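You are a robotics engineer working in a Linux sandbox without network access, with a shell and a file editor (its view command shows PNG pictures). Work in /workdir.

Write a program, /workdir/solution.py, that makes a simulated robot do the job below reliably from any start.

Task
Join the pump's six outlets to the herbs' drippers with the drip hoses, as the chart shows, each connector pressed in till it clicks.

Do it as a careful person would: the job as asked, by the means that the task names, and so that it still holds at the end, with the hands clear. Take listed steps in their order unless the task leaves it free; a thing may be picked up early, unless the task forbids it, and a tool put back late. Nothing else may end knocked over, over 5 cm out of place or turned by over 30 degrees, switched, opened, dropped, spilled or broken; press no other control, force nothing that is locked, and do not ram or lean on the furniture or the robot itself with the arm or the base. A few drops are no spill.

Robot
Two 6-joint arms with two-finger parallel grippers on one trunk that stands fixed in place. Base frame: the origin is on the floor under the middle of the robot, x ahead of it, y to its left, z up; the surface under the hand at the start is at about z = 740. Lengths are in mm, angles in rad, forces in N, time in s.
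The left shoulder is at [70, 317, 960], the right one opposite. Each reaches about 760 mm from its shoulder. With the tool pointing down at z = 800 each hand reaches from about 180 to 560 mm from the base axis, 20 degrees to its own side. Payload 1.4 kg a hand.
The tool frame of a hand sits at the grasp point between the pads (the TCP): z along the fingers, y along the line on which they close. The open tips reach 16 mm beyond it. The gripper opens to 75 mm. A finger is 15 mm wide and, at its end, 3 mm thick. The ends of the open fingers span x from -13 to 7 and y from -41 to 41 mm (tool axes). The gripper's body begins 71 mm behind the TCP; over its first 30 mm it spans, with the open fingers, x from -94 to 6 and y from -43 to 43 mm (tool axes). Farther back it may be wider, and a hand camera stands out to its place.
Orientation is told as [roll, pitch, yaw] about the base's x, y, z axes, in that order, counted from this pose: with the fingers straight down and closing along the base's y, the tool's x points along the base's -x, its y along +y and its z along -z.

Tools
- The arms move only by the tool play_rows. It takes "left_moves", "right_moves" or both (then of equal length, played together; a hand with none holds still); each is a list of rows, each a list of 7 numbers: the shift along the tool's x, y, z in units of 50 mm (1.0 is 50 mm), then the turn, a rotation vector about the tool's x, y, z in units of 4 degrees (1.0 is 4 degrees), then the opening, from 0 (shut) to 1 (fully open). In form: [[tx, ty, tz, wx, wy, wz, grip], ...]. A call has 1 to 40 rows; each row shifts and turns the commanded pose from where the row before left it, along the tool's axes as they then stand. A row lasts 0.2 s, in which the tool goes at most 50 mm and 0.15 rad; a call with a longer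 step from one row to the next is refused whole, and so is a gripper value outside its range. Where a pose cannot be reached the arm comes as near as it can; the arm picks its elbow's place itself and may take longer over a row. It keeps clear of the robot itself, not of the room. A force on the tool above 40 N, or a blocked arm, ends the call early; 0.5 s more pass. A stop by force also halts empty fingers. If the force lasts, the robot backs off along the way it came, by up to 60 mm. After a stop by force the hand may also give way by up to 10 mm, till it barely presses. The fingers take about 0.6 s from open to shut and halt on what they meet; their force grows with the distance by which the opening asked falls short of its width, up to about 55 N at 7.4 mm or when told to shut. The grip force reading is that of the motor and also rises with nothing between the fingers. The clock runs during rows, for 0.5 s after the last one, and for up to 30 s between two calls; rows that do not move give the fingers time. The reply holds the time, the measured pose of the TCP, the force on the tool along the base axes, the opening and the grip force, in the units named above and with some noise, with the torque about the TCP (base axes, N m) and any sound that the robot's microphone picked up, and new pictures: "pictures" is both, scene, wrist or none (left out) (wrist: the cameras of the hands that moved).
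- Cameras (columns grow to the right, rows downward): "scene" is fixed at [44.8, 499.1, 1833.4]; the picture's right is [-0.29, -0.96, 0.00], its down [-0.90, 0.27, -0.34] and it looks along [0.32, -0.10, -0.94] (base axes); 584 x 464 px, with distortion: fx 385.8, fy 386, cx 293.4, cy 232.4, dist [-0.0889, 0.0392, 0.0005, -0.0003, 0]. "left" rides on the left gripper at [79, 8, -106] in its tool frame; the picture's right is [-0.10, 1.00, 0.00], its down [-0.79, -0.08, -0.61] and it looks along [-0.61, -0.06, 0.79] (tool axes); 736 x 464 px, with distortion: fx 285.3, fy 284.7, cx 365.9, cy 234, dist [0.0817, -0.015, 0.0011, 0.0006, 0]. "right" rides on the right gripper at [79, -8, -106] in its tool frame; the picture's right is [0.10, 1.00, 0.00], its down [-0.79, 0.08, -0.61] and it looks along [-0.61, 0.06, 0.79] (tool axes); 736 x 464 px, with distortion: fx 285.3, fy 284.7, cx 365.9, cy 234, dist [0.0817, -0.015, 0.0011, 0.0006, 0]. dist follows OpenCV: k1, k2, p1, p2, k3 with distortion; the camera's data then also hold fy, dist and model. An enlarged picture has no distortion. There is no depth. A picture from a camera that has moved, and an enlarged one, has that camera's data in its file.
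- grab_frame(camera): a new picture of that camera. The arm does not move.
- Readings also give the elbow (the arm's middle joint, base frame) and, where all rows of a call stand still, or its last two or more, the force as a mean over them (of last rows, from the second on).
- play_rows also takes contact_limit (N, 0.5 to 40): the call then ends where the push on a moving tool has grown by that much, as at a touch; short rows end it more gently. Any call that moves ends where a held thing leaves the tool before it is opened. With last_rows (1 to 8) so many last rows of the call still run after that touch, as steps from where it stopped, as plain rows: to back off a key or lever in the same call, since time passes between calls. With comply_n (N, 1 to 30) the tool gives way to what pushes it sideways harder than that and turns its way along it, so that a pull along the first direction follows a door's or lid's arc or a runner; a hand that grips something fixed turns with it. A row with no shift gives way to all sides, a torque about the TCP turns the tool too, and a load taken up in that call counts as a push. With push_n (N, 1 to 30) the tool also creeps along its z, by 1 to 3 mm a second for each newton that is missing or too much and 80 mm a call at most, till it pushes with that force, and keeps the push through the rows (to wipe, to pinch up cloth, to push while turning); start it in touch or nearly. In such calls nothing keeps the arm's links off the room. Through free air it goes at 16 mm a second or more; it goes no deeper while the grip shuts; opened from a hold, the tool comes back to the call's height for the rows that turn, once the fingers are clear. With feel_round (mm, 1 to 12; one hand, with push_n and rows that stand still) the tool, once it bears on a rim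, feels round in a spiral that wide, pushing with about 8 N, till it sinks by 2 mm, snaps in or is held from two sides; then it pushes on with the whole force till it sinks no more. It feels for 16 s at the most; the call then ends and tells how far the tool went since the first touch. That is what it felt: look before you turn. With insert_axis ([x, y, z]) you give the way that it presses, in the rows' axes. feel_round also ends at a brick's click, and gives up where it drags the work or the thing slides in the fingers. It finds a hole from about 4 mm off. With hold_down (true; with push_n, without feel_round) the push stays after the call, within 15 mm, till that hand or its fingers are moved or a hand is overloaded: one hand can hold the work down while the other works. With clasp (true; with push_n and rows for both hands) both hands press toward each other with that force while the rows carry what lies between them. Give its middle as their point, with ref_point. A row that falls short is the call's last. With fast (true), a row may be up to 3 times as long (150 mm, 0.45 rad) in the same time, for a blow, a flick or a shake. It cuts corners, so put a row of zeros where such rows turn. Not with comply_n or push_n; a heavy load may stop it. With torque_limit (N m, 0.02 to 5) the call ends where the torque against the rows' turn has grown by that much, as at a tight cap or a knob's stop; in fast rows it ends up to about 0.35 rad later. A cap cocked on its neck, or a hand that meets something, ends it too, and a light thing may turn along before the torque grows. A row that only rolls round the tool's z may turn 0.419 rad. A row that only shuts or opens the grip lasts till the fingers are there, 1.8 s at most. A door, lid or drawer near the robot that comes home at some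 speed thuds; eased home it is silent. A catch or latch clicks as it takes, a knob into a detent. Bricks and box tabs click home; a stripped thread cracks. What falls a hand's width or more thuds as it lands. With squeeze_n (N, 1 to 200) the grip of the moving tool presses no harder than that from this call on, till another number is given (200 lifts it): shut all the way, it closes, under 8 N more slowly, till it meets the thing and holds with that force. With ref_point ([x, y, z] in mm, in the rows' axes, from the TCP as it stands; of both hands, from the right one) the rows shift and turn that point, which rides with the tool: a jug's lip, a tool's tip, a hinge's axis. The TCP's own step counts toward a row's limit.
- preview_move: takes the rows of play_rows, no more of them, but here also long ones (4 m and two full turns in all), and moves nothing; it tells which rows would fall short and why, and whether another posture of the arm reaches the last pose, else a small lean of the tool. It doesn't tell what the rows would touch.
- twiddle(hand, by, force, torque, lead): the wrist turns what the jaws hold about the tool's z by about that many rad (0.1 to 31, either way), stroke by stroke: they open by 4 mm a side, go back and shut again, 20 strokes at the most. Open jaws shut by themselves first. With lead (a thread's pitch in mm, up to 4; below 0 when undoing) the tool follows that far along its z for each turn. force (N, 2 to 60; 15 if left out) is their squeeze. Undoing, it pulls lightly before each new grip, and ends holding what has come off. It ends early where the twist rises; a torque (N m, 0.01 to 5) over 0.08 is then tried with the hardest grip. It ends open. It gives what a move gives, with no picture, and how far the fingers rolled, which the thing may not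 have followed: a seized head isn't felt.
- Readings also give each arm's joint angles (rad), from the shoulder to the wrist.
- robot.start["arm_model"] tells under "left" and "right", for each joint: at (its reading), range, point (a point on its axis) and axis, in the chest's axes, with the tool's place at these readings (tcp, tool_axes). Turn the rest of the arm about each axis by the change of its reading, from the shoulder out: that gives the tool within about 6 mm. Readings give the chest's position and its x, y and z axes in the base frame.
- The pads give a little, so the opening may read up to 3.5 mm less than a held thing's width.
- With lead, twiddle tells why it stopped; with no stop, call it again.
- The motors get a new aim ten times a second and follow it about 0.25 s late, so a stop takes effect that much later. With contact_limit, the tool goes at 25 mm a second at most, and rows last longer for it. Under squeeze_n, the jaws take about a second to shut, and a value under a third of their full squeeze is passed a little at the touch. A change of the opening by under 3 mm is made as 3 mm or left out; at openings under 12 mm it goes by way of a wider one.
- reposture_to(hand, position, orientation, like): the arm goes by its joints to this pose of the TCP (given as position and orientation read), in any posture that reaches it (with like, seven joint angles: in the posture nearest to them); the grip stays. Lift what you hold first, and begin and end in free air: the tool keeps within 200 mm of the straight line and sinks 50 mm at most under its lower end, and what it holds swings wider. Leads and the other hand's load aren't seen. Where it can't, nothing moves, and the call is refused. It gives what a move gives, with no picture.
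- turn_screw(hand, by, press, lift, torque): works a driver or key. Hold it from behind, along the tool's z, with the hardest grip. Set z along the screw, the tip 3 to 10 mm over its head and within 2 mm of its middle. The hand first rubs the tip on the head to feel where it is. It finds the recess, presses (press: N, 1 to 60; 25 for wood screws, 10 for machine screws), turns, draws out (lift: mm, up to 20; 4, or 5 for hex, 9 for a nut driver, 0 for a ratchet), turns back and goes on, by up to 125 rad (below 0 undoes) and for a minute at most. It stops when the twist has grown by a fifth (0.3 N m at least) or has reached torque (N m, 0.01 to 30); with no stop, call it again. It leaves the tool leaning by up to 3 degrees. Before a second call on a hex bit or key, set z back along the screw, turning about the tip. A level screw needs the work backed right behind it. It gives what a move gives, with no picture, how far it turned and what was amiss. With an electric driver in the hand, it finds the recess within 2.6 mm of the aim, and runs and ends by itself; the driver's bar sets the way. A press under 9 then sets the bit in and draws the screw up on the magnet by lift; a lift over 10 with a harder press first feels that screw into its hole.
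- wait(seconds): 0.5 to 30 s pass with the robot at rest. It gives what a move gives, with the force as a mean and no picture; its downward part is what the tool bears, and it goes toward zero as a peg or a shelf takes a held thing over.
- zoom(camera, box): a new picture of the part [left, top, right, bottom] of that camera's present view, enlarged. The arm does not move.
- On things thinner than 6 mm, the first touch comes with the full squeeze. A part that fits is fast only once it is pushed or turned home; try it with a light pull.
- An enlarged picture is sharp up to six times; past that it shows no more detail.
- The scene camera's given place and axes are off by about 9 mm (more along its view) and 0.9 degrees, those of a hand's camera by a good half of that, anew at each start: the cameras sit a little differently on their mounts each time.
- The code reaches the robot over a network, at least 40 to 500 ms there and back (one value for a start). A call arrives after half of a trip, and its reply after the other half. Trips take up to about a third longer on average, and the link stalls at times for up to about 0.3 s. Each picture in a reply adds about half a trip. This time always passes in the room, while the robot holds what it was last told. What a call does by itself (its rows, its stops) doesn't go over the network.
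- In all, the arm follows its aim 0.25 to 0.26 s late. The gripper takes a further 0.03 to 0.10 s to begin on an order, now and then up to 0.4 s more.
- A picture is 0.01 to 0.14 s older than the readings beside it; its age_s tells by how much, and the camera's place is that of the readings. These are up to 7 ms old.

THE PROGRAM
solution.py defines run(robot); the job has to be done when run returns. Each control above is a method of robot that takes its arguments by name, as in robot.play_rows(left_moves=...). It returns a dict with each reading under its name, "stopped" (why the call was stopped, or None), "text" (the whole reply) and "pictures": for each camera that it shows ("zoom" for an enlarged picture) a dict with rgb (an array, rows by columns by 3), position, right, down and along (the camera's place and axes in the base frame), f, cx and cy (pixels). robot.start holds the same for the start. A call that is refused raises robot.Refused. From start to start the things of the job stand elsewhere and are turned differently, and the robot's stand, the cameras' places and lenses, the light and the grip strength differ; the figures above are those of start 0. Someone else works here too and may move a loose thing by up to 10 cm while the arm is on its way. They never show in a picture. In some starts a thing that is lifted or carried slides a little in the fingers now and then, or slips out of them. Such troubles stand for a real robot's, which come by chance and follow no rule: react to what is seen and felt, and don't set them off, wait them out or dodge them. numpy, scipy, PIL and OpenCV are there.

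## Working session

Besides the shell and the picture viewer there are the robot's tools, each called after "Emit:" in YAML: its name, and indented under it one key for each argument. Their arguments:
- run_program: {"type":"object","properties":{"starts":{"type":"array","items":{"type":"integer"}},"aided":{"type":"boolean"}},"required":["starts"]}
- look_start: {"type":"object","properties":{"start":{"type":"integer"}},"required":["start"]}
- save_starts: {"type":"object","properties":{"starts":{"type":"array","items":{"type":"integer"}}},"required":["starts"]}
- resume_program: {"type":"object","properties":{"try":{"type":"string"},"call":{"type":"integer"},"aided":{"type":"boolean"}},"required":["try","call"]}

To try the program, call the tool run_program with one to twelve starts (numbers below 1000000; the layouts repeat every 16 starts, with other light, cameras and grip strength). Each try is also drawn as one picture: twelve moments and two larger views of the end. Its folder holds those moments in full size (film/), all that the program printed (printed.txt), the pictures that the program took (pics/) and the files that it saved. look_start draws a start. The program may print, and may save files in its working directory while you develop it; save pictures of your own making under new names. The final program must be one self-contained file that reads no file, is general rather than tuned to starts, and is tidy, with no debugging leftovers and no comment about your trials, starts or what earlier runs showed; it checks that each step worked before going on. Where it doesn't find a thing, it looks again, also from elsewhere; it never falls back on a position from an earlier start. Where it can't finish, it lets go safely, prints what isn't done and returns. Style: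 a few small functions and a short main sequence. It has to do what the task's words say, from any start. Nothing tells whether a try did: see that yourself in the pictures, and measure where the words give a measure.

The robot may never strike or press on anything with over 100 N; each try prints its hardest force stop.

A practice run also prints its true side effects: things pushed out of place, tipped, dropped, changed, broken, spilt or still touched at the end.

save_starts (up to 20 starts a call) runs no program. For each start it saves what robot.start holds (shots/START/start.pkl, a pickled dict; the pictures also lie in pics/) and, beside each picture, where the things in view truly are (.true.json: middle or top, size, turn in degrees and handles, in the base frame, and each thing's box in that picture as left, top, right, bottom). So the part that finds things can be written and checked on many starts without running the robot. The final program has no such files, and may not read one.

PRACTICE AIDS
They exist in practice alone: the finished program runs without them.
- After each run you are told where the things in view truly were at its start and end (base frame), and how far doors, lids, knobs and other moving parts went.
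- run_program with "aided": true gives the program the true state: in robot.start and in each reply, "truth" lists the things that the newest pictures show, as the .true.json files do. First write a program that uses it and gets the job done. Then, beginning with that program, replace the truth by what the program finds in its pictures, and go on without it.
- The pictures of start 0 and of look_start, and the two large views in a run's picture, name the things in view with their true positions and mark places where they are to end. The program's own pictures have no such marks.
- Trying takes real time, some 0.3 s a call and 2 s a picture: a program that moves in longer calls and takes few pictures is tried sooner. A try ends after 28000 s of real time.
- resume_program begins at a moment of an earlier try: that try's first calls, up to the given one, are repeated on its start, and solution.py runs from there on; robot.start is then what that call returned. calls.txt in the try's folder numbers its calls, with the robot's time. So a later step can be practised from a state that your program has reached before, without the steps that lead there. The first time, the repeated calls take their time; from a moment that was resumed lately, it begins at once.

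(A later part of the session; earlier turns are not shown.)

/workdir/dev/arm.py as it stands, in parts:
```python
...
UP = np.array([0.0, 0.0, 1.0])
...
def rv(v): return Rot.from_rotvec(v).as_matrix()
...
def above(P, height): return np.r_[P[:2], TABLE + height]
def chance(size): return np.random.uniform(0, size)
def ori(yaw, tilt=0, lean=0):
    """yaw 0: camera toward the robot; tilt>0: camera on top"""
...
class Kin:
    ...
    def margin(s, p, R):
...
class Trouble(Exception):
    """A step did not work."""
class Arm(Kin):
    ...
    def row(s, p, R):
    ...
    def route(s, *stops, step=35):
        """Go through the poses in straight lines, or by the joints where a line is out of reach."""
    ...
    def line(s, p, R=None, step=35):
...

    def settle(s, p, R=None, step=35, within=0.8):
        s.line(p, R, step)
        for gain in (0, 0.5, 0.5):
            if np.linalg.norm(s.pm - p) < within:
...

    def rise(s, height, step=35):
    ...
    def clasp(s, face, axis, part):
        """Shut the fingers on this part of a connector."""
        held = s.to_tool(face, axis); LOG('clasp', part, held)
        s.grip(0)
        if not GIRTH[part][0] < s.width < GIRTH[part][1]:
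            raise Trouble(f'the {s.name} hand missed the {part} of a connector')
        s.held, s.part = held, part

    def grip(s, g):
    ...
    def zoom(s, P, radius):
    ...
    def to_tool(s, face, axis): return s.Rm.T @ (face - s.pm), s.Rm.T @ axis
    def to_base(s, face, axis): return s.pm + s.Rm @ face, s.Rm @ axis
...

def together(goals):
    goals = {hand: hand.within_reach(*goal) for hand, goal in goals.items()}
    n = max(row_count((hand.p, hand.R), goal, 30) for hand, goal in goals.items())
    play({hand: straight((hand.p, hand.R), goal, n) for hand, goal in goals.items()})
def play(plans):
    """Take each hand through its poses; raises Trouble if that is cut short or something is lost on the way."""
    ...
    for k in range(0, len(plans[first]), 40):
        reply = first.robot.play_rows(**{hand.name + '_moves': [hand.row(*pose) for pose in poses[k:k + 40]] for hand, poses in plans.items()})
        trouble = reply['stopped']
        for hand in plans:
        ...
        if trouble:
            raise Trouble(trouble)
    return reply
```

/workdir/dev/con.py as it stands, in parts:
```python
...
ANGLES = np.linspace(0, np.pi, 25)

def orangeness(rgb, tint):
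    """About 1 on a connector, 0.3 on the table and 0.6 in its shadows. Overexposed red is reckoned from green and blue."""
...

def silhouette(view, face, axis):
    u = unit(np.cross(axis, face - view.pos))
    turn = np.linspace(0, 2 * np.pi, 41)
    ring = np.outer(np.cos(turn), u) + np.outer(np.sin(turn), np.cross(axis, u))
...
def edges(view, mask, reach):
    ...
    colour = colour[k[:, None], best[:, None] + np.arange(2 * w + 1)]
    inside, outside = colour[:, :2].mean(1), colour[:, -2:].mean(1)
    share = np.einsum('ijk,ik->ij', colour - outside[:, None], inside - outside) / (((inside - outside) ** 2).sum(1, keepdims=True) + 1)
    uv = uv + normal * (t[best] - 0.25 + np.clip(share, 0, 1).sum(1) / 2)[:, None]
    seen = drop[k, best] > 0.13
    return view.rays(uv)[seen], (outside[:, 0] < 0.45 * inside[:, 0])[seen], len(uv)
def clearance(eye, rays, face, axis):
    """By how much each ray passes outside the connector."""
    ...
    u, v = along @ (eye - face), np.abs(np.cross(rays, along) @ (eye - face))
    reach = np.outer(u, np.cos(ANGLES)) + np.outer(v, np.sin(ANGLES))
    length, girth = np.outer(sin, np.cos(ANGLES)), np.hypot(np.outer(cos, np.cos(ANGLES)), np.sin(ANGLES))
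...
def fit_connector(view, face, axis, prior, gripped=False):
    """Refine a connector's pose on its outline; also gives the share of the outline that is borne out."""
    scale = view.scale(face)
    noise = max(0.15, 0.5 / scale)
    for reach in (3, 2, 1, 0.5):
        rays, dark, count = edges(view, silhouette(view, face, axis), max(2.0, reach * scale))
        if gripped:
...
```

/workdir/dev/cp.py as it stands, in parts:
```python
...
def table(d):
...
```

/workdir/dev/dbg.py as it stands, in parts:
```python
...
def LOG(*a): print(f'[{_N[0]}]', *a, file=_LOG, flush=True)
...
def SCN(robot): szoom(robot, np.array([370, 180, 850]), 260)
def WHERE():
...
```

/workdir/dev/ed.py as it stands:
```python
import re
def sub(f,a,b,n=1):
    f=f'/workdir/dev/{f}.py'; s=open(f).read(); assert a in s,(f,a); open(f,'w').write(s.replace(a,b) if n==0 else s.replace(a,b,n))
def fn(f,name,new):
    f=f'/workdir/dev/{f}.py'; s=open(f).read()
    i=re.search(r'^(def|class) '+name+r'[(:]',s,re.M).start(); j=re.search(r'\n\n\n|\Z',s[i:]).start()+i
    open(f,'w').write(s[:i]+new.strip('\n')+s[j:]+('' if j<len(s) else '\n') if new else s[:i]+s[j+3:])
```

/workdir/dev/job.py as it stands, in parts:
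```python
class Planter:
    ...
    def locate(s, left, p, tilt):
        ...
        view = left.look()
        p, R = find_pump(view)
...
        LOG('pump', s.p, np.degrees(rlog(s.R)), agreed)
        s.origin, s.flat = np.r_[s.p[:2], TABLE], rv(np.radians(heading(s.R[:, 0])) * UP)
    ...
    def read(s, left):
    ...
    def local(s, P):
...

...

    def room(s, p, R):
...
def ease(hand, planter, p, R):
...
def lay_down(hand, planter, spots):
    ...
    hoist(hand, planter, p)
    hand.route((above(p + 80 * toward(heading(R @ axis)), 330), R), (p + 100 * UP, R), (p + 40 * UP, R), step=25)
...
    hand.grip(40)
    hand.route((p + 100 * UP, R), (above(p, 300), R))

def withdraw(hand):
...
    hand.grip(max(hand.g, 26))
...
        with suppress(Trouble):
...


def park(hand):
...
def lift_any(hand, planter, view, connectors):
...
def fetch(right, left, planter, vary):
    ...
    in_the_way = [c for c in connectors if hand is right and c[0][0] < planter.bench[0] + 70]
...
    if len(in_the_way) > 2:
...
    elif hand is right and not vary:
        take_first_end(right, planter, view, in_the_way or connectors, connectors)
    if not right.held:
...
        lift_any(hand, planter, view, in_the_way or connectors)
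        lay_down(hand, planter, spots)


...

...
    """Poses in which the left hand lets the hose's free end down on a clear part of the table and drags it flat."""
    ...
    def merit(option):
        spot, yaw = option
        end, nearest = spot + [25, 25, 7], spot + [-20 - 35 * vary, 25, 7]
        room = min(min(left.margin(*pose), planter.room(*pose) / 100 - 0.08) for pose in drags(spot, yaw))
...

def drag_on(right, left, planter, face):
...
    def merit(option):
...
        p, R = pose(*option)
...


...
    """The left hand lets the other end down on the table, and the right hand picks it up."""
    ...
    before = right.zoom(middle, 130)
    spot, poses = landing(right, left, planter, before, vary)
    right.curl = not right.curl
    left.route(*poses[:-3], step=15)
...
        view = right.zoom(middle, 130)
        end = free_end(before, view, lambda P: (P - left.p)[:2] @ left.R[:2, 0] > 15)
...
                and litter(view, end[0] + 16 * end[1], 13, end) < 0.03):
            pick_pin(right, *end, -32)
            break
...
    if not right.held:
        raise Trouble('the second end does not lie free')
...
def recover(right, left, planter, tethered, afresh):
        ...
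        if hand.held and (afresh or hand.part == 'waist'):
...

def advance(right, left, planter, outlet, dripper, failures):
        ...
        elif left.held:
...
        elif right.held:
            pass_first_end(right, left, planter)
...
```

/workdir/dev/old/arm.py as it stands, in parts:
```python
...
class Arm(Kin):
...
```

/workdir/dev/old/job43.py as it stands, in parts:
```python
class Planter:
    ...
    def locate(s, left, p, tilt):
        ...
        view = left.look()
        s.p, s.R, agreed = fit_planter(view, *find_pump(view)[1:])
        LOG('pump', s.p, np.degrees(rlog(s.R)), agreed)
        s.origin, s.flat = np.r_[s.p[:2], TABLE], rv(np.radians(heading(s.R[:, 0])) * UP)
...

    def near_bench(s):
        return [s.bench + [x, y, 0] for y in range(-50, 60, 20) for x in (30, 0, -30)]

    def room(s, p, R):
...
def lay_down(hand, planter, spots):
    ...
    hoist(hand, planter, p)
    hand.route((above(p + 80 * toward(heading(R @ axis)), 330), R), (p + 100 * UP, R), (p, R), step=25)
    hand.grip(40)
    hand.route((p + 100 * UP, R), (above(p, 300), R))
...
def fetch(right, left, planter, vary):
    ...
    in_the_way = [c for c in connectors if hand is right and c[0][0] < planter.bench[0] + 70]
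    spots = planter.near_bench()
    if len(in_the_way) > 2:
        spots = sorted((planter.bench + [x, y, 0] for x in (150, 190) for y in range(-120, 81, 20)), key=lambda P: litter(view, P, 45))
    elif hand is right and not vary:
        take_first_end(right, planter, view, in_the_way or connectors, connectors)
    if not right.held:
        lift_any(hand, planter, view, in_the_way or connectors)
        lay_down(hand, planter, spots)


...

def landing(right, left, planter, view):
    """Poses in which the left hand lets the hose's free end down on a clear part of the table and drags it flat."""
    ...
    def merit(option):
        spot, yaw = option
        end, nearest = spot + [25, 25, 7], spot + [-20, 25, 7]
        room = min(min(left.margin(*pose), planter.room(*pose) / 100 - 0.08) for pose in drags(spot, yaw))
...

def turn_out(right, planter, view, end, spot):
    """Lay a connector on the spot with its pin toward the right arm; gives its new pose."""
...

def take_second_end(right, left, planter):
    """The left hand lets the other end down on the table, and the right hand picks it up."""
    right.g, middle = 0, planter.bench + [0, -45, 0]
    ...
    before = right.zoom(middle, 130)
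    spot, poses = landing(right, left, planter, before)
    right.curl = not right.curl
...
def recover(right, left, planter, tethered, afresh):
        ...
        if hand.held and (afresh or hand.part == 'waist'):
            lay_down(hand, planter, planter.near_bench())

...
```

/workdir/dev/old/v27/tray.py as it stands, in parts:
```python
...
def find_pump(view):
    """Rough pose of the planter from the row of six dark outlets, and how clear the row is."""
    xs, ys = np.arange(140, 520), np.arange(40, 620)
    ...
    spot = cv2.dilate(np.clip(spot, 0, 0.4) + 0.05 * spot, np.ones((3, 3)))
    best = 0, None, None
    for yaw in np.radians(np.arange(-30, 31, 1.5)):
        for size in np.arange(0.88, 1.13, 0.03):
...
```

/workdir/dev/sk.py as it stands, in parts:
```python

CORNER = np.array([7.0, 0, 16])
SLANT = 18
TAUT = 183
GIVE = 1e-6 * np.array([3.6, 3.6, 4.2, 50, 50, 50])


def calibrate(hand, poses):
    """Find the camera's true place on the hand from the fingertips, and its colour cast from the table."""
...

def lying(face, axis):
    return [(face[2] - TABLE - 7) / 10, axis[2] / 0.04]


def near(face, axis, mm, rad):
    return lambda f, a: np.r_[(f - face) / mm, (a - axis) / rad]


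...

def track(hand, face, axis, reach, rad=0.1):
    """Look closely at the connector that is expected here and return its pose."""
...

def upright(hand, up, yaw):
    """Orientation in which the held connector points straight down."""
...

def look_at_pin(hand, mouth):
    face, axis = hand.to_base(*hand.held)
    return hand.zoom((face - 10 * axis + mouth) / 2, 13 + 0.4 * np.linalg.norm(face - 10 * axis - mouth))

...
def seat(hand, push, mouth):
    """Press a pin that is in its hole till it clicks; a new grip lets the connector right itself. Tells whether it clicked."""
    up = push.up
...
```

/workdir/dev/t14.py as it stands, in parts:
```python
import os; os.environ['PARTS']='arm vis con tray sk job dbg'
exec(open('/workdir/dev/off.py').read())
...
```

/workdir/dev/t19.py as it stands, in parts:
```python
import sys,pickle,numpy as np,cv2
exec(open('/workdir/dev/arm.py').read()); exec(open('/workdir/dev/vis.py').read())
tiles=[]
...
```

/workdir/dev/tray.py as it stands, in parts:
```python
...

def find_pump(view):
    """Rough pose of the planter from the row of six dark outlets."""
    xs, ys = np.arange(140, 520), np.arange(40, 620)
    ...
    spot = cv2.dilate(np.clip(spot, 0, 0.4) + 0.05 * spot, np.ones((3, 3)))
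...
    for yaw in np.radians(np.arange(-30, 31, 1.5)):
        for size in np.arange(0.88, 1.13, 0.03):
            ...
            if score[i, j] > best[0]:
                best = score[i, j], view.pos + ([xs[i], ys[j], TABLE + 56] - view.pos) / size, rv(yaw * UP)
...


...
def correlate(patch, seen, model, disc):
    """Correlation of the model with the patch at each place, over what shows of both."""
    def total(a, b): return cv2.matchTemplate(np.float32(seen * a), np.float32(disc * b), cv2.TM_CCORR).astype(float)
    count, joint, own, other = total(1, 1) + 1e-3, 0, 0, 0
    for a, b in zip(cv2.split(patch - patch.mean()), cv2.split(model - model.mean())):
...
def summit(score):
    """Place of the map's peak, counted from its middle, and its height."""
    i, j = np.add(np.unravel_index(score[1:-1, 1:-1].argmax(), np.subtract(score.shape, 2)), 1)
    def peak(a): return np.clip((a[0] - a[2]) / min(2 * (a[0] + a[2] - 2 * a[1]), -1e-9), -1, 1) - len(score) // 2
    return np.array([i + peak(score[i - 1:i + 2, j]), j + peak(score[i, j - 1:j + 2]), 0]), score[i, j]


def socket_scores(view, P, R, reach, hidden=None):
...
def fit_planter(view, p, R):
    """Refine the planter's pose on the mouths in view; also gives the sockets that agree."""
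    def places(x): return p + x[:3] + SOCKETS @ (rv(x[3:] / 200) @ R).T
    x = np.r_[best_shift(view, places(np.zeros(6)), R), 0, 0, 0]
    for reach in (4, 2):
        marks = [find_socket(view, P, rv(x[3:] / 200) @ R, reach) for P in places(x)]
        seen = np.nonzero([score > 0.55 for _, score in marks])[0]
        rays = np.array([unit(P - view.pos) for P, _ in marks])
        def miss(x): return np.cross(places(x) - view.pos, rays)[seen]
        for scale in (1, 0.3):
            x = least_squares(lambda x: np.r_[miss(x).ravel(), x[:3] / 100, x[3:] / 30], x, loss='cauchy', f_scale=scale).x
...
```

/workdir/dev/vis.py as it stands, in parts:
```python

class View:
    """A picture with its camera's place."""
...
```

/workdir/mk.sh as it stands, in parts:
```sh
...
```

```bash
cd /workdir && cp dev/job.py dev/old/job43.py && cp dev/sk.py dev/old/sk43.py && cat > tmp/p44.py <<'E'
import sys; sys.path.insert(0,'/workdir/dev')
from ed import *
sub('job',"""        s.p, s.R, agreed = fit_planter(view, *find_pump(view)[1:])
""","""        p, R = find_pump(view)
        s.p, s.R, agreed = max((fit_planter(view, p + shift * R[:, 1], R) for shift in (0, -40, 40)), key=lambda fit: len(fit[2]))
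""")
sub('tray','''from the row of six dark outlets, and how clear the row is."""''','''from the row of six dark outlets."""''')
sub('tray',"""    best = 0, None, None
""","""    best = -np.inf, None, None
""")
sub('tray',"""/ size, rv(yaw * UP)
    return best
""","""/ size, rv(yaw * UP)
    return best[1:]
""")
sub('job',"""    def near_bench(s):
        return [s.bench + [x, y, 0] for y in range(-50, 60, 20) for x in (30, 0, -30)]
""","""    def near_bench(s, hand):
        return [s.bench + [x, y, 0] for y in range(-50, 60, 20) for x in ((30, 0, -30) if hand.name == 'left' else (75, 100))]
""")
sub('job',"""    spots = planter.near_bench()
    if len(in_the_way) > 2:
        spots = sorted((planter.bench + [x, y, 0] for x in (150, 190) for y in range(-120, 81, 20)), key=lambda P: litter(view, P, 45))
    elif hand is right and not vary:
        take_first_end(right, planter, view, in_the_way or connectors, connectors)
    if not right.held:
        lift_any(hand, planter, view, in_the_way or connectors)
        lay_down(hand, planter, spots)
""","""    spots = planter.near_bench(hand)
    if len(in_the_way) > 2:
        spots = [planter.bench + [x, y, 0] for x in (150, 190) for y in range(-120, 81, 20)]
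    elif hand is right and not vary:
        take_first_end(right, planter, view, in_the_way or connectors, connectors)
    if not right.held:
        if hand is right:
            spots.sort(key=lambda P: litter(view, P, 45) + chance(0.005))
        lift_any(hand, planter, view, in_the_way or connectors)
        lay_down(hand, planter, spots)
""")
sub('job',"lay_down(hand, planter, planter.near_bench())","lay_down(hand, planter, planter.near_bench(hand))")
sub('job',"""(p + 100 * UP, R), (p, R), step=25)
    hand.grip(40)""","""(p + 100 * UP, R), (p + 40 * UP, R), step=25)
    touch_down(hand, p + 18 * UP, R, 18)
    hand.grip(40)""")
fn('job','withdraw','''
def withdraw(hand):
    """Let go and draw the fingers back, or another way where there is no room behind."""
    hand.grip(max(hand.g, 26))
    ways = [hand.p + 40 * UP + way for way in (-50 * hand.R[:, 2], [20, 0, 0], [0, 40 * np.sign(hand.base[1]), -20])]
    for p in sorted(ways, key=lambda p: -min(hand.room(p, hand.R), 100 * hand.margin(p, hand.R), 8)):
        with suppress(Trouble):
            return hand.line(p, step=20)
''')
sub('job',"def landing(right, left, planter, view):","def landing(right, left, planter, view, vary):")
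sub('job',"spot + [25, 25, 7], spot + [-20, 25, 7]","spot + [25, 25, 7], spot + [-20 - 35 * vary, 25, 7]")
fn('job','turn_out','''
def drag_on(right, left, planter, face):
    """Pose to which the left hand pulls the hose, so that its free end follows to where the right hand can take it."""
    def pose(pull, way, yaw, tilt):
        return above(face + (TAUT + pull) * toward(way), 125), ori(yaw, tilt)
    def merit(option):
        pull, way, yaw, tilt = option
        p, R = pose(*option)
        grasp = pin_pose(above(face + pull * toward(way), 7), -toward(way), -32)
        room = min(left.margin(p, R), planter.room(p, R) / 100 - 0.08, -planter.local(p)[1] / 100 - 2.45)
        return min(room, ease(right, planter, *grasp) / 2, 0.1) + 5 * min(room, 0) - (pull + abs(yaw - way)) / 5000 + tilt / 2000
    return pose(*max(product((25, 50, 75, 100), range(0, 90, 5), (25, 45, 65), (35, 20)), key=merit))
''')
sub('job',"def take_second_end(right, left, planter):","def take_second_end(right, left, planter, vary):")
sub('job',"landing(right, left, planter, before)","landing(right, left, planter, before, vary)")
sub('job',"take_second_end(right, left, planter)\n","take_second_end(right, left, planter, vary=failures % 2)\n")
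a=open('/workdir/dev/job.py').read()
i=a.index("    left.route(*poses[:-3], step=15)"); j=a.index("    if not right.held:\n        raise Trouble('the second")
a=a[:i]+'''    left.route(*poses[:-3], step=15)
    drags = poses[-3:]
    for distance, least_ease in ((65, 0.05), (65, 0.05), (35, 0.05), (35, -0.03)):
        left.line(*drags.pop(0), step=15)
        view = right.zoom(middle, 130)
        end = free_end(before, view, lambda P: (P - left.p)[:2] @ left.R[:2, 0] > 15)
        if (end and (end[0] - left.p)[:2] @ end[1][:2] > distance and ease(right, planter, *pin_pose(*end, -32)) > least_ease
                and litter(view, end[0] + 16 * end[1], 13, end) < 0.03):
            pick_pin(right, *end, -32)
            break
        drags = drags or [drag_on(right, left, planter, end[0]) if end else (left.p + [25, 0, 0], left.R)]
'''+a[j:]
open('/workdir/dev/job.py','w').write(a)
sub('sk',"SLANT = 18\n","SLANT = 18\nTAUT = 183\n")
E
python3 tmp/p44.py && ./mk.sh dev/job.py; grep -n "" runs/043_start56/calls.txt | sed -n 393,398p; grep -a "^\[39[0-9]\].*clasp\|JOINED" runs/043_start56/log.txt; ls dev/e*.py tmp/*.py | tr '\n' ' '; tail -20 dev/e2*.py | head -60
```

```text
393:393 536.6 s play_rows
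394:394 537.8 s play_rows
395:395 539.5 s play_rows
396:396 541.3 s play_rows
397:397 542.5 s play_rows
398:398 543.6 s play_rows
[222] JOINED 1 6
[360] JOINED 0 7
[392] clasp rear (array([ 3.71, -0.38, 23.12]), array([ 0.31, -0.  ,  0.95]))
dev/e1.py dev/e10.py dev/e11.py dev/e12.py dev/e13.py dev/e14.py dev/e15.py dev/e16.py dev/e17.py dev/e18.py dev/e19.py dev/e2.py dev/e3.py dev/e4.py dev/e5.py dev/e6.py dev/e7.py dev/e8.py dev/e9.py dev/ed.py tmp/e.py tmp/p44.py tmp/res_head.py def run(robot):
    s=robot.start
    p,R=pose_of(s,'left')
    def go(p1,R1,g=1,pic='none'):
        nonlocal p,R
        p1=np.array(p1,float)
        r=robot.play_rows(left_moves=rows_between(p,R,p1,R1,g),pictures=pic)
        p,R=p1,R1
        pm,Rm=pose_of(r,'left')
        print('cmd',p1,'err',(pm-p1).round(1),np.degrees(rlog(Rm@R1.T)).round(1),r['left_joint angles'])
        return r
    def ori(yaw,pitch,roll=0): return Rot.from_euler('xyz',np.radians([roll,pitch,yaw])).as_matrix()@DOWN
    for P,O in [((400,330,960),ori(0,10)),((400,400,900),ori(0,10)),((400,250,900),ori(0,10)),((330,330,880),ori(0,-25)),((380,470,880),ori(0,0,-30)),((380,150,880),ori(0,0,30))]:
        go(P,O,0,'wrist')
        robot.zoom(camera='left',box=[150,0,550,250])
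    go((380,330,960),DOWN,0)
    go((400,620,900),ori(40,0),0,'wrist')
    go((420,680,820),ori(60,-20),1,'wrist')
    robot.zoom(camera='left',box=[200,50,520,250])
```

```bash
cd /workdir && cat > tmp/e.py <<'E'


def run(robot):
    right, left, planter = revive(robot, [3.71, -0.38, 23.12, 0.31, 0, 0.95])
    right.curl = True
    for k in range(3):
        try:
            take_second_end(right, left, planter, k % 2)
            SCN(left.robot)
            break
        except Trouble as t:
            LOG('TROUBLE', t, WHERE()); SCN(left.robot)
            recover(right, left, planter, False, False)
E
python3 dev/res.py 043_start56 tmp/e.py
```

```text
(no output)
```

Emit:
resume_program:
  try: "043_start56"
  call: 396
  aided: true

```text
start 56: the program ran to its end; ended at 632 s after 62 calls; force stops 1, the hardest at 45 N; side effects: dp hose6 a is still touched; dp hose6 b is still touched; dp hose6 is still touched; picture: runs/044_start56/film.png
truly, at the start (base frame, mm): drip hose middle [355.0, -112.0, 742.0]; hose connector middle [263.0, -88.0, 747.0], turned 62.0 degrees; hose connector middle [281.0, -52.0, 747.0], turned -115.0 degrees; drip hose middle [294.0, 661.0, 742.0]; hose connector middle [315.0, 755.0, 747.0], turned -27.0 degrees; hose connector middle [351.0, 738.0, 747.0], turned 158.0 degrees; drip hose middle [419.0, 674.0, 742.0]; hose connector middle [403.0, 768.0, 747.0], turned -5.0 degrees; hose connector middle [443.0, 766.0, 747.0], turned -180.0 degrees; drip hose middle [510.0, 678.0, 742.0]; hose connector middle [482.0, 770.0, 747.0], turned 2.0 degrees; hose connector middle [522.0, 773.0, 747.0], turned -173.0 degrees; drip hose middle [500.0, 23.0, 742.0]; hose connector middle [414.0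, -19.0, 747.0], turned 101.0 degrees; hose connector middle [405.0, 20.0, 747.0], turned -74.0 degrees; drip hose middle [431.0, -120.0, 744.0]
truly, at the end (base frame, mm): drip hose middle [387.0, 417.0, 848.0]; hose connector middle [319.0, 455.0, 807.0], turned 93.0 degrees; hose connector middle [391.0, 448.0, 833.0], turned -31.0 degrees; drip hose middle [294.0, 661.0, 742.0]; hose connector middle [315.0, 755.0, 747.0], turned -27.0 degrees; hose connector middle [351.0, 738.0, 747.0], turned 158.0 degrees; drip hose middle [419.0, 674.0, 742.0]; hose connector middle [403.0, 768.0, 747.0], turned -5.0 degrees; hose connector middle [443.0, 766.0, 747.0], turned -180.0 degrees; drip hose middle [510.0, 678.0, 742.0]; hose connector middle [482.0, 770.0, 747.0], turned 2.0 degrees; hose connector middle [522.0, 773.0, 747.0], turned -173.0 degrees; drip hose middle [397.0, 452.0, 838.0]; hose connector middle [316.0, 415.0, 807.0], turned 129.0 degrees; hose connector middle [397.0, 513.0, 834.0], turned -21.0 degrees; drip hose middle [328.0, 50.0, 978.0]
```

```bash
cd /workdir; grep -av truth runs/044_start56/log.txt | grep -av "^\[[0-9]*\] R t .*w [0-9.]*  *$" | sed 's/array//g; s/  */ /g' | cut -c1-210
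```

```text
[4] L t 543.8 3 cmd [ 323.4 -35.6 1070. ] err [-1.6 1.4 2.8] [-0.3 0. 0. ] F [-3. 2.8 -0.9] w 12.7 
[5] L t 544.8 2 cmd [ 330. 9. 1070.] err [ 1.4 1.1 -0.6] [-0. 0. 0.3] F [ 2. -0.8 1.4] w 12.7 
[6] landing (([ 330. , -140.98, 740. ]), 55) 0.3385049906325359 True
[7] L t 554.0 40 cmd [ 323.3 -148.3 953.1] err [ 0.6 -1.1 0.4] [ 0. -0. -0.3] F [ 3.4 -3.3 1.5] w 12.8 
[8] L t 558.9 21 cmd [ 355.8 -104.1 860. ] err [ 0.3 -1. 0.4] [-0. -0.2 0.4] F [-0.1 0.7 -0.6] w 12.7 
[9] L t 560.7 6 cmd [398.8 -42.7 845. ] err [-1.3 -1.2 -1.3] [ 0. -0.3 0.3] F [-3.1 1. 1.5] w 12.7 
[10] seen (([ 305.2 , -145.35, 734.86]), ([-0.42, -0.91, -0.05])) 0.0 []
[12] fit [ 322.49 -148.77 735.06] [-0.42 -0.91 -0.06] moved [17.29 -3.42 0.2 ] 0.95
[14] fit [ 325.16 -145.55 735.96] [-0.42 -0.91 -0.05] moved [2.66 3.22 0.9 ] 0.96
[20] fit [ 325.43 -144.6 736.26] [-0.43 -0.9 -0.05] moved [0.27 0.95 0.3 ] 0.96
[23] clasp pin (([-10.16, -0.44, 18.59]), ([ 0.88, -0.01, -0.47]))
[24] R t 575.5 2 cmd [ 319.9 -156.3 747.4] err [-1.4 -1.6 0.7] [ 0.1 0.7 -0.4] F [-1.5 0.3 1.1] w 3.4 stopped in row 1 (right hand): the force on the tool passed its limit at 45 N (the readings are from after t
[24] TROUBLE stopped in row 1 (right hand): the force on the tool passed its limit at 45 N (the readings are from after the stop); the commanded pose is now the measured one take_second_end>pick_pin>clasp>grip>
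[31] L t 588.0 7 cmd [ 398.6 -42.9 1070. ] err [-0.4 -1.6 -5. ] [0.1 0.1 0.4] F [-0.5 -0.4 -1.1] w 12.8 
[32] L t 589.2 3 cmd [ 330. 9. 1070.] err [-2.3 0.3 -4.1] [0.2 0.2 0.5] F [ 3.2 -0.9 1.6] w 12.7 
[33] landing (([ 330. , -140.98, 740. ]), 65) 0.3381862457335632 False
[34] L t 598.5 40 cmd [341.6 -96.6 875.6] err [-0.8 -0.8 -1. ] [ 0. -0.3 0. ] F [-3.3 2.4 0.2] w 12.8 
[35] L t 600.5 7 cmd [ 349. -100.2 860. ] err [-0.4 -0.4 -2.3] [ 0.3 -0.3 0.1] F [ 2.2 -0.8 -1.2] w 12.8 
[36] L t 602.4 6 cmd [380.7 -32.2 845. ] err [ 0.7 -1.4 -0.8] [ 0.2 -0.4 0.4] F [-2.4 0. -0.2] w 12.8 
[37] seen (([ 255.37, -121. , 741.01]), ([-0.64, -0.77, -0.02])) 0.0 []
[38] L t 603.7 2 cmd [391.3 -9.6 855. ] err [-0.7 -0.2 -2.7] [ 0.4 -0.2 0.4] F [-0.1 0.1 -1.3] w 12.7 
[39] seen (([ 253.31, -116.82, 739.09]), ([-0.62, -0.78, 0.01])) 0.0 []
[40] L t 604.9 2 cmd [401.8 13.1 865. ] err [-0.9 0.3 -2.9] [ 0.5 -0.1 0.4] F [-0.1 -0.6 -0.8] w 12.7 
[41] seen (([ 257.69, -106.8 , 737.96]), ([-0.62, -0.79, 0.04])) 0.0 []
[42] L t 607.8 9 cmd [311.5 94.1 865. ] err [-1. -1.9 -1.6] [ 0.3 -0. 0.3] F [ 1.7 -0.8 -1. ] w 12.7 
[43] seen (([270.31, -53.46, 732.24]), ([-0.2 , -0.98, -0.01])) 0.0 []
[45] fit [291.47 -63.99 735.88] [-0.2 -0.98 0.03] moved [ 21.16 -10.53 3.64] 0.95
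[47] fit [291.72 -60.32 736.67] [-0.2 -0.98 0.04] moved [0.25 3.67 0.79] 0.96
[53] fit [292.09 -59.42 737.38] [-0.2 -0.98 0.05] moved [0.37 0.9 0.71] 0.96
[57] clasp pin (([-5.84, -1.56, 17.12]), ([ 0.82, 0.01, -0.57]))
[60] L t 630.1 20 cmd [280.3 46.5 980. ] err [-2.4 -1.3 -0.3] [-0.1 0. 0.5] F [ 1.3 -0.8 0.3] w 12.8 
[61] L t 631.7 5 cmd [279.8 116.3 979.9] err [-0.6 0.1 -0.6] [-0. -0.2 0. ] F [ 1.9 -1.7 2. ] w 12.8 
```

```bash
cd /workdir; mkdir -p dev/old/v44 && cp dev/{arm,vis,con,tray,sk,job,dbg}.py dev/old/v44/ && cat > tmp/p45.py <<'E'
import sys,re,io,tokenize,ast; sys.path.insert(0,'/workdir/dev')
from ed import *
sub('arm',"""        held = s.to_tool(face, axis); LOG('clasp', part, held)
        s.grip(0)
""","""        held = s.to_tool(face, axis)
        LOG('clasp', part, held)
        with suppress(Trouble):
            s.grip(0)
""")
for n in 'arm vis con tray sk job'.split():
    f=f'/workdir/dev/{n}.py'; src=open(f).read(); lines=src.split('\n')
    spans=[(c.lineno,c.end_lineno) for c in ast.parse(src).body if isinstance(c,ast.ClassDef)]
    toks=[t for t in tokenize.generate_tokens(io.StringIO(src).readline) if t.type==tokenize.NAME and t.string=='s' and any(a<=t.start[0]<=b for a,b in spans)]
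    for t in reversed(toks):
        r,c=t.start; lines[r-1]=lines[r-1][:c]+'self'+lines[r-1][c+1:]
    lines=[l.replace('{s.','{self.') for l in lines]
    lines=[l+'  #D' if re.search(r'\b(LOG|DRAW|RING|SCN|STATE)\(|view\.dbg',l) else l for l in lines]
    open(f,'w').write('\n'.join(lines))
E
python3 tmp/p45.py; cat > fin.sh <<'E'
#!/bin/bash
cd /workdir; cat dev/arm.py dev/vis.py dev/con.py dev/tray.py dev/sk.py dev/job.py | grep -v '#D$' > solution.py; python3 -c "compile(open('solution.py').read(),'s','exec')"
E
chmod +x fin.sh; grep -h '#D$' dev/{arm,vis,con,tray,sk,job}.py | grep -v "^ *\(LOG\|SCN\|view.dbg\|STATE\)" | cut -c1-100; ./fin.sh; wc solution.py; awk 'length>135{n++} END{print n}' solution.py; awk 'length>120{n++} END{print n}' solution.py; python3 --version; python3 -m black --version; python3 -m yapf --version; python3 -m autopep8 --version
```

```text
            for c in connectors: LOG('lying', c, litter(view, c[0] + 16 * c[1], 13, c)); DRAW(view, 
    for c in new: LOG('seen', c, litter(view, c[0] + 16 * c[1], 13, c), [(int(np.linalg.norm(o[0] - 
        else: LOG('NOCLICK', socket)  #D
 1249  8335 59864 solution.py
24
53
Python 3.13.15
python3.13: No module named black
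python3.13: No module named yapf
python3.13: No module named autopep8
```

```bash
cd /workdir && cat > tmp/p46.py <<'E'
import sys; sys.path.insert(0,'/workdir/dev')
from ed import *
a=open('/workdir/dev/arm.py').read()
head='''"""Join the pump's six outlets to the herbs' drippers as the chart shows.

A connector can only be pressed home when it is held from behind, and it cannot be picked off the table that way. So the
right hand picks each connector up by its pin and holds it out, and the left hand takes it from behind and plugs it in.

A pose is (position, rotation matrix); a connector is (middle of its body's front face, direction of its pin).
Lengths are in mm; yaw and tilt are in degrees.
"""
from contextlib import suppress
from functools import cached_property
from itertools import product

import cv2
import numpy as np
from scipy.ndimage import gaussian_filter1d
from scipy.optimize import least_squares, linear_sum_assignment
from scipy.spatial.transform import Rotation as Rot

TABLE = 740.0
UP = np.array([0.0, 0.0, 1.0])
DOWN = np.diag([-1.0, 1.0, -1.0])
# In the tool frame: the fingertips' corner on the camera's side; the camera and the corners of the gripper's body.
CORNER = np.array([7.0, 0, 16])
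BULK = np.array([(88.0, 0, -118), (-94, 43, -71), (-94, -43, -71), (6, 43, -71), (6, -43, -71), (-44, 45, -166), (-44, -45, -166)])
# How far each joint gives under load, in rad per N mm.
GIVE = 1e-6 * np.array([3.6, 3.6, 4.2, 50, 50, 50])
# Rings (place along the axis, radius) of a connector's body, pin and collar.
SHAPE = [np.array(part) for part in ([(-24, 6.3), (-23.3, 7), (-0.7, 7), (0, 6.3)],
                                     [(0, 2.5), (8.8, 2.5), (11, 1.7)],
                                     [(-32, 2.8), (-24, 4.0)])]
# The openings that the gripper reads with each kind of hold on a connector.
GIRTH = {'pin': (2.4, 5.5), 'rear': (10, 15), 'waist': (1, 17)}
# The angle between the fingers and a connector that they hold from behind.
SLANT = 18
# How far a hose's free end trails behind a hand that drags it over the table.
TAUT = 183
# Mouths of the six outlets and the six drippers, each from left to right, in the planter's frame (back, left, up).
SOCKETS = np.array([(0, 100 - 40 * k, 0) for k in range(6)] + [(73.5, 165 - 66 * k, 21.5) for k in range(6)])


class Trouble(Exception):
    """A step did not work."""


# ---- Geometry

def rv(vector):
    return Rot.from_rotvec(vector).as_matrix()


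def rlog(R):
    return Rot.from_matrix(R).as_rotvec()


def unit(vector):
    return np.asarray(vector, float) / np.linalg.norm(vector)


def above(P, height):
    return np.r_[P[:2], TABLE + height]


def heading(vector):
    return np.degrees(np.arctan2(vector[1], vector[0]))


def toward(yaw):
    return rv(np.radians(yaw) * UP)[:, 0]


def ori(yaw, tilt):
    """A hand's orientation: at yaw 0 its camera is on the robot's side; a positive tilt raises the camera."""
    return Rot.from_euler('ZY', [yaw, tilt], degrees=True).as_matrix() @ DOWN


def chance(size):
    """A little noise for a choice, so that a second try goes differently."""
    return np.random.uniform(0, size)


# ---- Moving the arms

class Kinematics:
    """An arm's joint angles and poses, from the robot's own model of it."""

    def __init__(self, model, chest):
        points, axes, q = np.array(model['point']) + chest, np.array(model['axis']), np.array(model['at'])
        wrist = points[6] + axes[6] * (axes[6] @ (points[5] - points[6]))
        self.sign, self.base = np.sign(axes[0, 2]), np.r_[points[0, :2], points[1, 2]]
        self.shoulder = np.linalg.norm(points[1] - self.base)
        self.links = [np.linalg.norm(link) for link in (points[3] - points[1], points[4] - points[3], wrist - points[4])]
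        self.crank = q[1] + q[3] - np.arccos((points[4, 2] - points[3, 2]) / self.links[1])
        self.wrist = np.array(model['tool_axes']) @ (wrist - np.array(model['tcp']) - chest)
        self.low, self.high = np.delete(np.array(model['range']), 2, 0).T

    def fk(self, q):
        slopes, azimuth = np.array([q[1], q[1] + q[2] - self.crank, q[1] + q[2] + q[3]]), rv(UP * self.sign * q[0])
        R = azimuth @ Rot.from_euler('YXZ', [slopes[2], self.sign * (q[4] - np.pi / 2), self.sign * q[5]]).as_matrix()
        wrist = self.base + azimuth @ [self.shoulder + np.sin(slopes) @ self.links, 0, np.cos(slopes) @ self.links]
        return wrist - R @ self.wrist, R

    def ik(self, p, R):
        upper, fore, last = self.links
        wrist = p + R @ self.wrist - self.base
        azimuth = np.arctan2(wrist[1], wrist[0])
        pitch, yaw, roll = Rot.from_matrix(rv(-UP * azimuth) @ R).as_euler('YXZ')
        pitch %= 2 * np.pi
        r, z = np.hypot(*wrist[:2]) - self.shoulder - last * np.sin(pitch), wrist[2] - last * np.cos(pitch)
        bend = np.arccos(np.clip((r * r + z * z - upper ** 2 - fore ** 2) / (2 * upper * fore), -1, 1))
        lift, elbow = np.arctan2(r, z) - np.arctan2(fore * np.sin(bend), upper + fore * np.cos(bend)), bend + self.crank
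        return np.array([self.sign * azimuth, lift, elbow, pitch - lift - elbow, np.pi / 2 + self.sign * yaw, self.sign * roll])

    def margin(self, p, R):
        """How far, in rad, the joints stay from their limits in this pose."""
        q = self.ik(np.asarray(p, float), R)
        return min((q - self.low).min(), (self.high - q).min(), q[2] - self.crank - 0.3)


class Arm(Kinematics):
    """An arm with its commanded pose (p, R) and opening (g), its measured pose (pm, Rm) and the connector that it holds."""

    def __init__(self, robot, name):
        super().__init__(robot.start['arm_model'][name], np.array(robot.start['chest position']))
        self.robot, self.name = robot, name
        self.read(robot.start)
        self.p, self.R, self.g = self.pm, self.Rm, self.width
        self.lens = View(robot.start['pictures'].get(name) or robot.grab_frame(camera=name)['pictures'][name])
        self.lens.pos, self.lens.R = self.Rm.T @ (self.lens.pos - self.pm), self.Rm.T @ self.lens.R
        self.offset, self.tint = np.zeros(3), 1.0
        self.held, self.part, self.curl, self.heard = None, None, False, ''

    def read(self, reply):
        self.pm = np.array(reply[self.name + '_position'])
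        self.Rm = Rot.from_euler('xyz', reply[self.name + '_orientation']).as_matrix() @ DOWN
        self.width, self.force = reply[self.name + '_grip_width'], np.array(reply[self.name + '_force'])

'''
a=head+a[a.index('    def row(self'):].replace('self.lo ','self.low ').replace('self.hi ','self.high ')
open('/workdir/dev/arm.py','w').write(a)
sub('arm',"    def row(self, p, R):\n",'''    def row(self, p, R):
        """The row that takes the commanded pose here."""
''')
sub('arm',"within=0.8):\n",'''within=0.8):
        """Go to the pose and make up for what the soft joints leave of the way."""
''')
sub('arm',"""    def rise(self, height, step=35):
        self.line(np.r_[self.p[:2], max(self.p[2], TABLE + height)], step=step)""","""    def rise(self, height):
        self.line(np.r_[self.p[:2], max(self.p[2], TABLE + height)])""")
sub('arm',"""    def zoom(self, P, radius):
""",'''    def zoom(self, P, radius):
        """Enlarged picture of what lies within this radius of P."""
''')
sub('arm',"""        r = self.robot.zoom(camera=self.name, box=[int(x) for x in np.r_[mid - half, mid + half]])
        if self.name + '_position' in r: self.read(r)
        return View(r['pictures']""","""        reply = self.robot.zoom(camera=self.name, box=[int(x) for x in np.r_[mid - half, mid + half]])
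        if self.name + '_position' in reply:
            self.read(reply)
        return View(reply['pictures']""")
sub('arm',"def to_tool(self, face, axis): return self.Rm.T @ (face - self.pm), self.Rm.T @ axis\n","def to_tool(self, face, axis):\n        return self.Rm.T @ (face - self.pm), self.Rm.T @ axis\n\n")
sub('arm',"def to_base(self, face, axis): return","def to_base(self, face, axis):\n        return")
sub('arm',"def together(goals):\n",'def together(goals):\n    """Move both hands to their poses at the same time."""\n')
sub('arm',"""        reply = first.robot.play_rows(**{hand.name + '_moves': [hand.row(*pose) for pose in poses[k:k + 40]] for hand, poses in plans.items()})
""","""        moves = {hand.name + '_moves': [hand.row(*pose) for pose in poses[k:k + 40]] for hand, poses in plans.items()}
        reply = first.robot.play_rows(**moves)
""")
sub('arm',"            raise Trouble(trouble)\n    return reply\n","            raise Trouble(trouble)\n")
for x in ("play({self: poses[1:]})","self.route((p, self.R if","play({self: [(self.p, self.R)] * 2})"): sub('arm',"return "+x,x)
sub('sk',"""CORNER = np.array([7.0, 0, 16])
SLANT = 18
TAUT = 183
GIVE = 1e-6 * np.array([3.6, 3.6, 4.2, 50, 50, 50])


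""","")
fn('sk','heading',''); fn('sk','toward','')
a=open('/workdir/dev/con.py').read(); open('/workdir/dev/con.py','w').write('\n\n# ---- Seeing the connectors\n\n'+a[a.index('def orangeness'):])
a=open('/workdir/dev/tray.py').read(); open('/workdir/dev/tray.py','w').write('\n\n# ---- Seeing the planter and the chart\n\n'+a[a.index('def find_pump'):])
sub('vis',"class View:","# ---- Pictures\n\nclass View:")
sub('con',"""    reach = np.outer(u, np.cos(ANGLES))""","""    angles = np.linspace(0, np.pi, 25)
    reach = np.outer(u, np.cos(ANGLES))""")
sub('con','ANGLES','angles',0)
E
python3 tmp/p46.py; ./fin.sh; awk 'length>130{print FILENAME": "$0}' dev/{arm,vis,con,tray,sk,job}.py | grep -v '#D$'
```

```text
dev/arm.py: BULK = np.array([(88.0, 0, -118), (-94, 43, -71), (-94, -43, -71), (6, 43, -71), (6, -43, -71), (-44, 45, -166), (-44, -45, -166)])
dev/vis.py:         return cv2.remap(self.rgb if image is None else image, uv[..., 0], uv[..., 1], cv2.INTER_LINEAR, borderValue=(outside,) * 3)
dev/con.py:     level, colour = (cv2.remap(image, x, y, cv2.INTER_LINEAR, borderMode=cv2.BORDER_REPLICATE) for image in (view.orange, view.rgb))
dev/con.py:     share = np.einsum('ijk,ik->ij', colour - outside[:, None], inside - outside) / (((inside - outside) ** 2).sum(1, keepdims=True) + 1)
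dev/con.py:     level, mask = (cv2.resize(np.float32(a), None, fx=k, fy=k, interpolation=cv2.INTER_AREA) for a in (np.clip(view.orange - 0.55, 0, 0.35), silhouette(view, face, axis)))
dev/con.py:         moves = np.block([[np.eye(3), np.zeros((3, 3))], [0.5 * u, 0.05 * u], [0.5 * np.cross(axis, u), 0.05 * np.cross(axis, u)]])
dev/tray.py:         joint, own, other = joint + total(a, b) - sa * sb / count, own + total(a * a, 1) - sa * sa / count, other + total(1, b * b) - sb * sb / count
dev/tray.py:         steps = np.int32(np.round(size * np.array([(i, j, 0) for i in (-15.5, 15.5) for j in (-128, 0, 128)]) @ rv(turn * UP)))[:, :2]
dev/sk.py:         if score + 0.35 * hose_behind(view, face, axis) > 0.78 and all(np.linalg.norm(face - f - 12 * (axis - a)) > 11 for f, a in found):
dev/sk.py:     return view.sample(plane(P - 4 * UP, *np.eye(3)[:2], span, span), covered, 1)[np.hypot(*np.meshgrid(span, span)) < radius].mean()
dev/sk.py:     pin, body = (plane(face + radius * np.cross(axis, across), axis, across, along, (-0.7, 0, 0.7)) for radius, along in ((2.2, (7, 7.5, 8)), (7, (-8, -6, -4))))
dev/sk.py:     face, axis, score = max((fit_connector(view, face + d * axis, axis, near(face, axis, 2, 0.02), True) for d in slides), key=lambda fit: fit[2])
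dev/job.py:             if self.locate(left, np.array([x, y, 1010]), -15) and self.locate(left, self.spot(30, (y - 330) / 3, 190), -10) and self.read(left):
dev/job.py:         self.p, self.R, agreed = max((fit_planter(view, p + shift * R[:, 1], R) for shift in (0, -40, 40)), key=lambda fit: len(fit[2]))
dev/job.py:         yaw = max(wish + np.arange(-50, 51, 5), key=lambda yaw: min(left.room(mouth + 100 * UP, ori(yaw, -SLANT)), 20) - abs(yaw - wish) / 100)
dev/job.py:     hand.line(max((spot + height * (UP - 0.36 * toward(yaw)) for height in (280, 240, 200)), key=lambda p: min(hand.margin(p, R), 0.03)), R)
dev/job.py:     hand.route(*((hand.base + 350 * toward(a) + 380 * UP, ori(a, -85)) for a in np.linspace(heading(hand.p - hand.base), heading(goal - hand.base), 5)))
dev/job.py:     hand.route((above(hand.p, max(hand.p[2] - TABLE, 280)), hand.R), (above(hand.base + 270 * toward(azimuth), 320), ori(azimuth, -35)))
dev/job.py:         return (ease(hand, planter, *waist_pose(*option[1:])) - sum(litter(view, P, opening / 4, (face, axis)) for P in spots) / 2 - back / 250
dev/job.py:                 - abs(tilt + 10) / 1000 - np.linalg.norm(face - hand.base) / 2000 + (0.05 if hand.name == 'left' else -0.05) * sense + chance(0.03))
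dev/job.py:     options = ((opening, *c, tilt, sense, back) for c in connectors for tilt in (-45, -30, -10, 10, 25) for opening, sense, back in ((28, 1, 12), (28, -1, 12), (16, -1, 38)))
dev/job.py:     """Look over the table on both sides of the planter; gives the hand that sees loose connectors, its picture and the connectors."""
dev/job.py:             connectors = [c for c in find_lying(view, planter.beside) if all(np.linalg.norm(c[0] - end) > 28 for end in planter.caught)]
dev/job.py:         return ease(right, planter, *pin_pose(*option)) - 10 * litter(view, face + 16 * axis, 13, (face, axis)) - (tilt + 32) / 100
dev/job.py:         return min(right.margin(p, R), right.room(p, R) / 100, left.margin(q, S), left.margin(q - 70 * S @ [-0.3, 0, 1], S) + 0.05, 0.18) - abs(option[2] - 170) / 1000 - abs(option[1] - 40) / 500
dev/job.py:         return [(above(spot + drag * toward(yaw), height), ori(yaw, 35)) for drag, height in ((45, 120), (120, 105), (145, 115), (170, 125))]
dev/job.py:         return (3 * min(room, ease(right, planter, *pin_pose(nearest, -toward(yaw), -32)) / 2, planter.local(nearest)[0] / 100 + 0.75, 0.1)
dev/job.py:     spot, yaw = max(((planter.bench + [x, y, 0], yaw) for x in range(-75, 50, 15) for y in range(-90, 100, 20) for yaw in (35, 45, 55, 65)), key=merit)
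dev/job.py:         return spot, [(above(spot, 325), ori(0, -30)), (above(spot, 300), ori(0, -30)), (above(spot, 195), ori(yaw, 35))] + drags(spot, yaw)
dev/job.py:     return spot, [(above(spot + [0, 50, 0], height), ori(turn, -SLANT)) for height, turn in ((330, 0), (325, -50), (160, -50))] + drags(spot, yaw)
```

```bash
cd /workdir && cat > tmp/p47.py <<'E'
import sys; sys.path.insert(0,'/workdir/dev')
from ed import *
sub('arm',"[(88.0, 0, -118), (-94, 43, -71), (-94, -43, -71), (6, 43, -71), (6, -43, -71), (-44, 45, -166), (-44, -45, -166)]",
"[(88, 0, -118), (-94, 43, -71), (-94, -43, -71), (6, 43, -71), (6, -43, -71), (-44, 45, -166), (-44, -45, -166)]")
sub('vis',"""    def project(self, P):
""",'''    def project(self, P):
        """Where these points show in the picture."""
''')
sub('vis',"""    def rays(self, uv):
""",'''    def rays(self, uv):
        """The lines of sight through these pixels."""
''')
sub('vis',"""        uv = self.project(P).astype(np.float32)
        return cv2.remap(self.rgb if image is None else image, uv""",'''        """What the picture, or an image made from it, shows at a grid of points."""
        image, uv = self.rgb if image is None else image, self.project(P).astype(np.float32)
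        return cv2.remap(image, uv''')
sub('con',"def silhouette(view, face, axis):\n",'def silhouette(view, face, axis):\n    """Mask of what a connector in this pose covers in the picture."""\n')
sub('con',"""    level, colour = (cv2.remap(image, x, y, cv2.INTER_LINEAR, borderMode=cv2.BORDER_REPLICATE) for image in (view.orange, view.rgb))""",
"""    level, colour = (cv2.remap(a, x, y, cv2.INTER_LINEAR, borderMode=cv2.BORDER_REPLICATE) for a in (view.orange, view.rgb))""")
sub('con',"""    inside, outside = colour[:, :2].mean(1), colour[:, -2:].mean(1)
    share = np.einsum('ijk,ik->ij', colour - outside[:, None], inside - outside) / (((inside - outside) ** 2).sum(1, keepdims=True) + 1)
""","""    inside, outside = colour[:, :2].mean(1), colour[:, -2:].mean(1)
    contrast = inside - outside
    share = np.einsum('ijk,ik->ij', colour - outside[:, None], contrast) / ((contrast ** 2).sum(1, keepdims=True) + 1)
""")
sub('con',"""    level, mask = (cv2.resize(np.float32(a), None, fx=k, fy=k, interpolation=cv2.INTER_AREA) for a in (np.clip(view.orange - 0.55, 0, 0.35), silhouette(view, face, axis)))""",
"""    level, mask = (cv2.resize(np.float32(image), None, fx=k, fy=k, interpolation=cv2.INTER_AREA)
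                   for image in (np.clip(view.orange - 0.55, 0, 0.35), silhouette(view, face, axis)))""")
sub('con',"""        moves = np.block([[np.eye(3), np.zeros((3, 3))], [0.5 * u, 0.05 * u], [0.5 * np.cross(axis, u), 0.05 * np.cross(axis, u)]])
        def misfit(x): return np.r_[clearance(view.pos, rays, x[:3], unit(x[3:])), prior(x[:3], unit(x[3:]))]
""","""        turns = np.array([u, np.cross(axis, u)])
        moves = np.block([[np.eye(3), np.zeros((3, 3))], [0.5 * turns, 0.05 * turns]])
""")
sub('con','''borne out."""
    scale = view.scale(face)
''','''borne out."""
    def misfit(x):
        return np.r_[clearance(view.pos, rays, x[:3], unit(x[3:])), prior(x[:3], unit(x[3:]))]
    scale = view.scale(face)
''')
sub('tray',"""    def total(a, b): return cv2""","""    def total(a, b):
        return cv2""")
sub('tray',"""        joint, own, other = joint + total(a, b) - sa * sb / count, own + total(a * a, 1) - sa * sa / count, other + total(1, b * b) - sb * sb / count
""","""        joint += total(a, b) - sa * sb / count
        own += total(a * a, 1) - sa * sa / count
        other += total(1, b * b) - sb * sb / count
""")
sub('tray',"""    i, j = np.add(np.unravel_index(score[1:-1, 1:-1].argmax(), np.subtract(score.shape, 2)), 1)
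    def peak(a): return np.clip((a[0] - a[2]) / min(2 * (a[0] + a[2] - 2 * a[1]), -1e-9), -1, 1) - len(score) // 2
""","""    def peak(a):
        return np.clip((a[0] - a[2]) / min(2 * (a[0] + a[2] - 2 * a[1]), -1e-9), -1, 1) - len(score) // 2
    i, j = np.add(np.unravel_index(score[1:-1, 1:-1].argmax(), np.subtract(score.shape, 2)), 1)
""")
sub('tray',"""    def places(x): return p + x[:3] + SOCKETS @ (rv(x[3:] / 200) @ R).T
""","""    def places(x):
        return p + x[:3] + SOCKETS @ (rv(x[3:] / 200) @ R).T

    def miss(x):
        return np.cross(places(x) - view.pos, rays)[seen]
""")
sub('tray',"""        def miss(x): return np.cross(places(x) - view.pos, rays)[seen]
""","")
sub('tray',"""    best = 0, None
""","""    best, layout = (-1, None), np.array([(i, j, 0) for i in (-15.5, 15.5) for j in (-128, 0, 128)])
""")
sub('tray',"size * np.array([(i, j, 0) for i in (-15.5, 15.5) for j in (-128, 0, 128)]) @","size * layout @")
sub('sk',"""        if score + 0.35 * hose_behind(view, face, axis) > 0.78 and all(np.linalg.norm(face - f - 12 * (axis - a)) > 11 for f, a in found):
""","""        is_new = all(np.linalg.norm(face - f - 12 * (axis - a)) > 11 for f, a in found)
        if is_new and score + 0.35 * hose_behind(view, face, axis) > 0.78:
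""")
sub('sk',"""    return view.sample(plane(P - 4 * UP, *np.eye(3)[:2], span, span), covered, 1)[np.hypot(*np.meshgrid(span, span)) < radius].mean()
""","""    disc = np.hypot(*np.meshgrid(span, span)) < radius
    return view.sample(plane(P - 4 * UP, *np.eye(3)[:2], span, span), covered, 1)[disc].mean()
""")
sub('sk',"(-0.7, 0, 0.7)) for radius, along","(-0.7, 0, 0.7))\n                 for radius, along")
sub('sk',"""    face, axis, score = max((fit_connector(view, face + d * axis, axis, near(face, axis, 2, 0.02), True) for d in slides), key=lambda fit: fit[2])
""","""    fits = [fit_connector(view, face + slide * axis, axis, near(face, axis, 2, 0.02), gripped=True) for slide in slides]
    face, axis, score = max(fits, key=lambda fit: fit[2])
""")
sub('sk',"def lying(face, axis):\n",'def lying(face, axis):\n    """Prior for fitting a connector that lies on the table."""\n')
sub('sk',"def near(face, axis, mm, rad):\n",'def near(face, axis, mm, rad):\n    """Prior for fitting a connector whose pose is roughly known."""\n')
sub('sk',"def look_at_pin(hand, mouth):\n",'def look_at_pin(hand, mouth):\n    """Enlarged picture of the held connector and the socket below it."""\n')
sub('sk',"    def sag(self, load):\n",'    def sag(self, load):\n        """How far the joints give under this load."""\n')
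sub('sk',"    def go(self, stroke, load):\n",'    def go(self, stroke, load):\n        """Aim so far below the starting point, bracing the joints for the load that is expected."""\n')
sub('sk','''"""Press a pin that is in its hole till it clicks; a new grip lets the connector right itself. Tells whether it clicked."""''','''"""Press a pin home and tell whether it clicked; between presses, a new grip lets the connector right itself."""''')
# move the table vision to con.py, and head the sections
a=open('/workdir/dev/sk.py').read()
i,j=a.index('def lying('),a.index('def track(')
open('/workdir/dev/con.py','a').write('\n\n'+a[i:j].rstrip('\n')+'\n')
a=a[:i]+a[j:]
a=a.replace('def calibrate(','# ---- Taking hold of connectors\n\ndef calibrate(').replace('def upright(','# ---- Plugging a connector in\n\ndef upright(')
open('/workdir/dev/sk.py','w').write(a)
E
python3 tmp/p47.py; ./fin.sh
```

```text
(no output)
```

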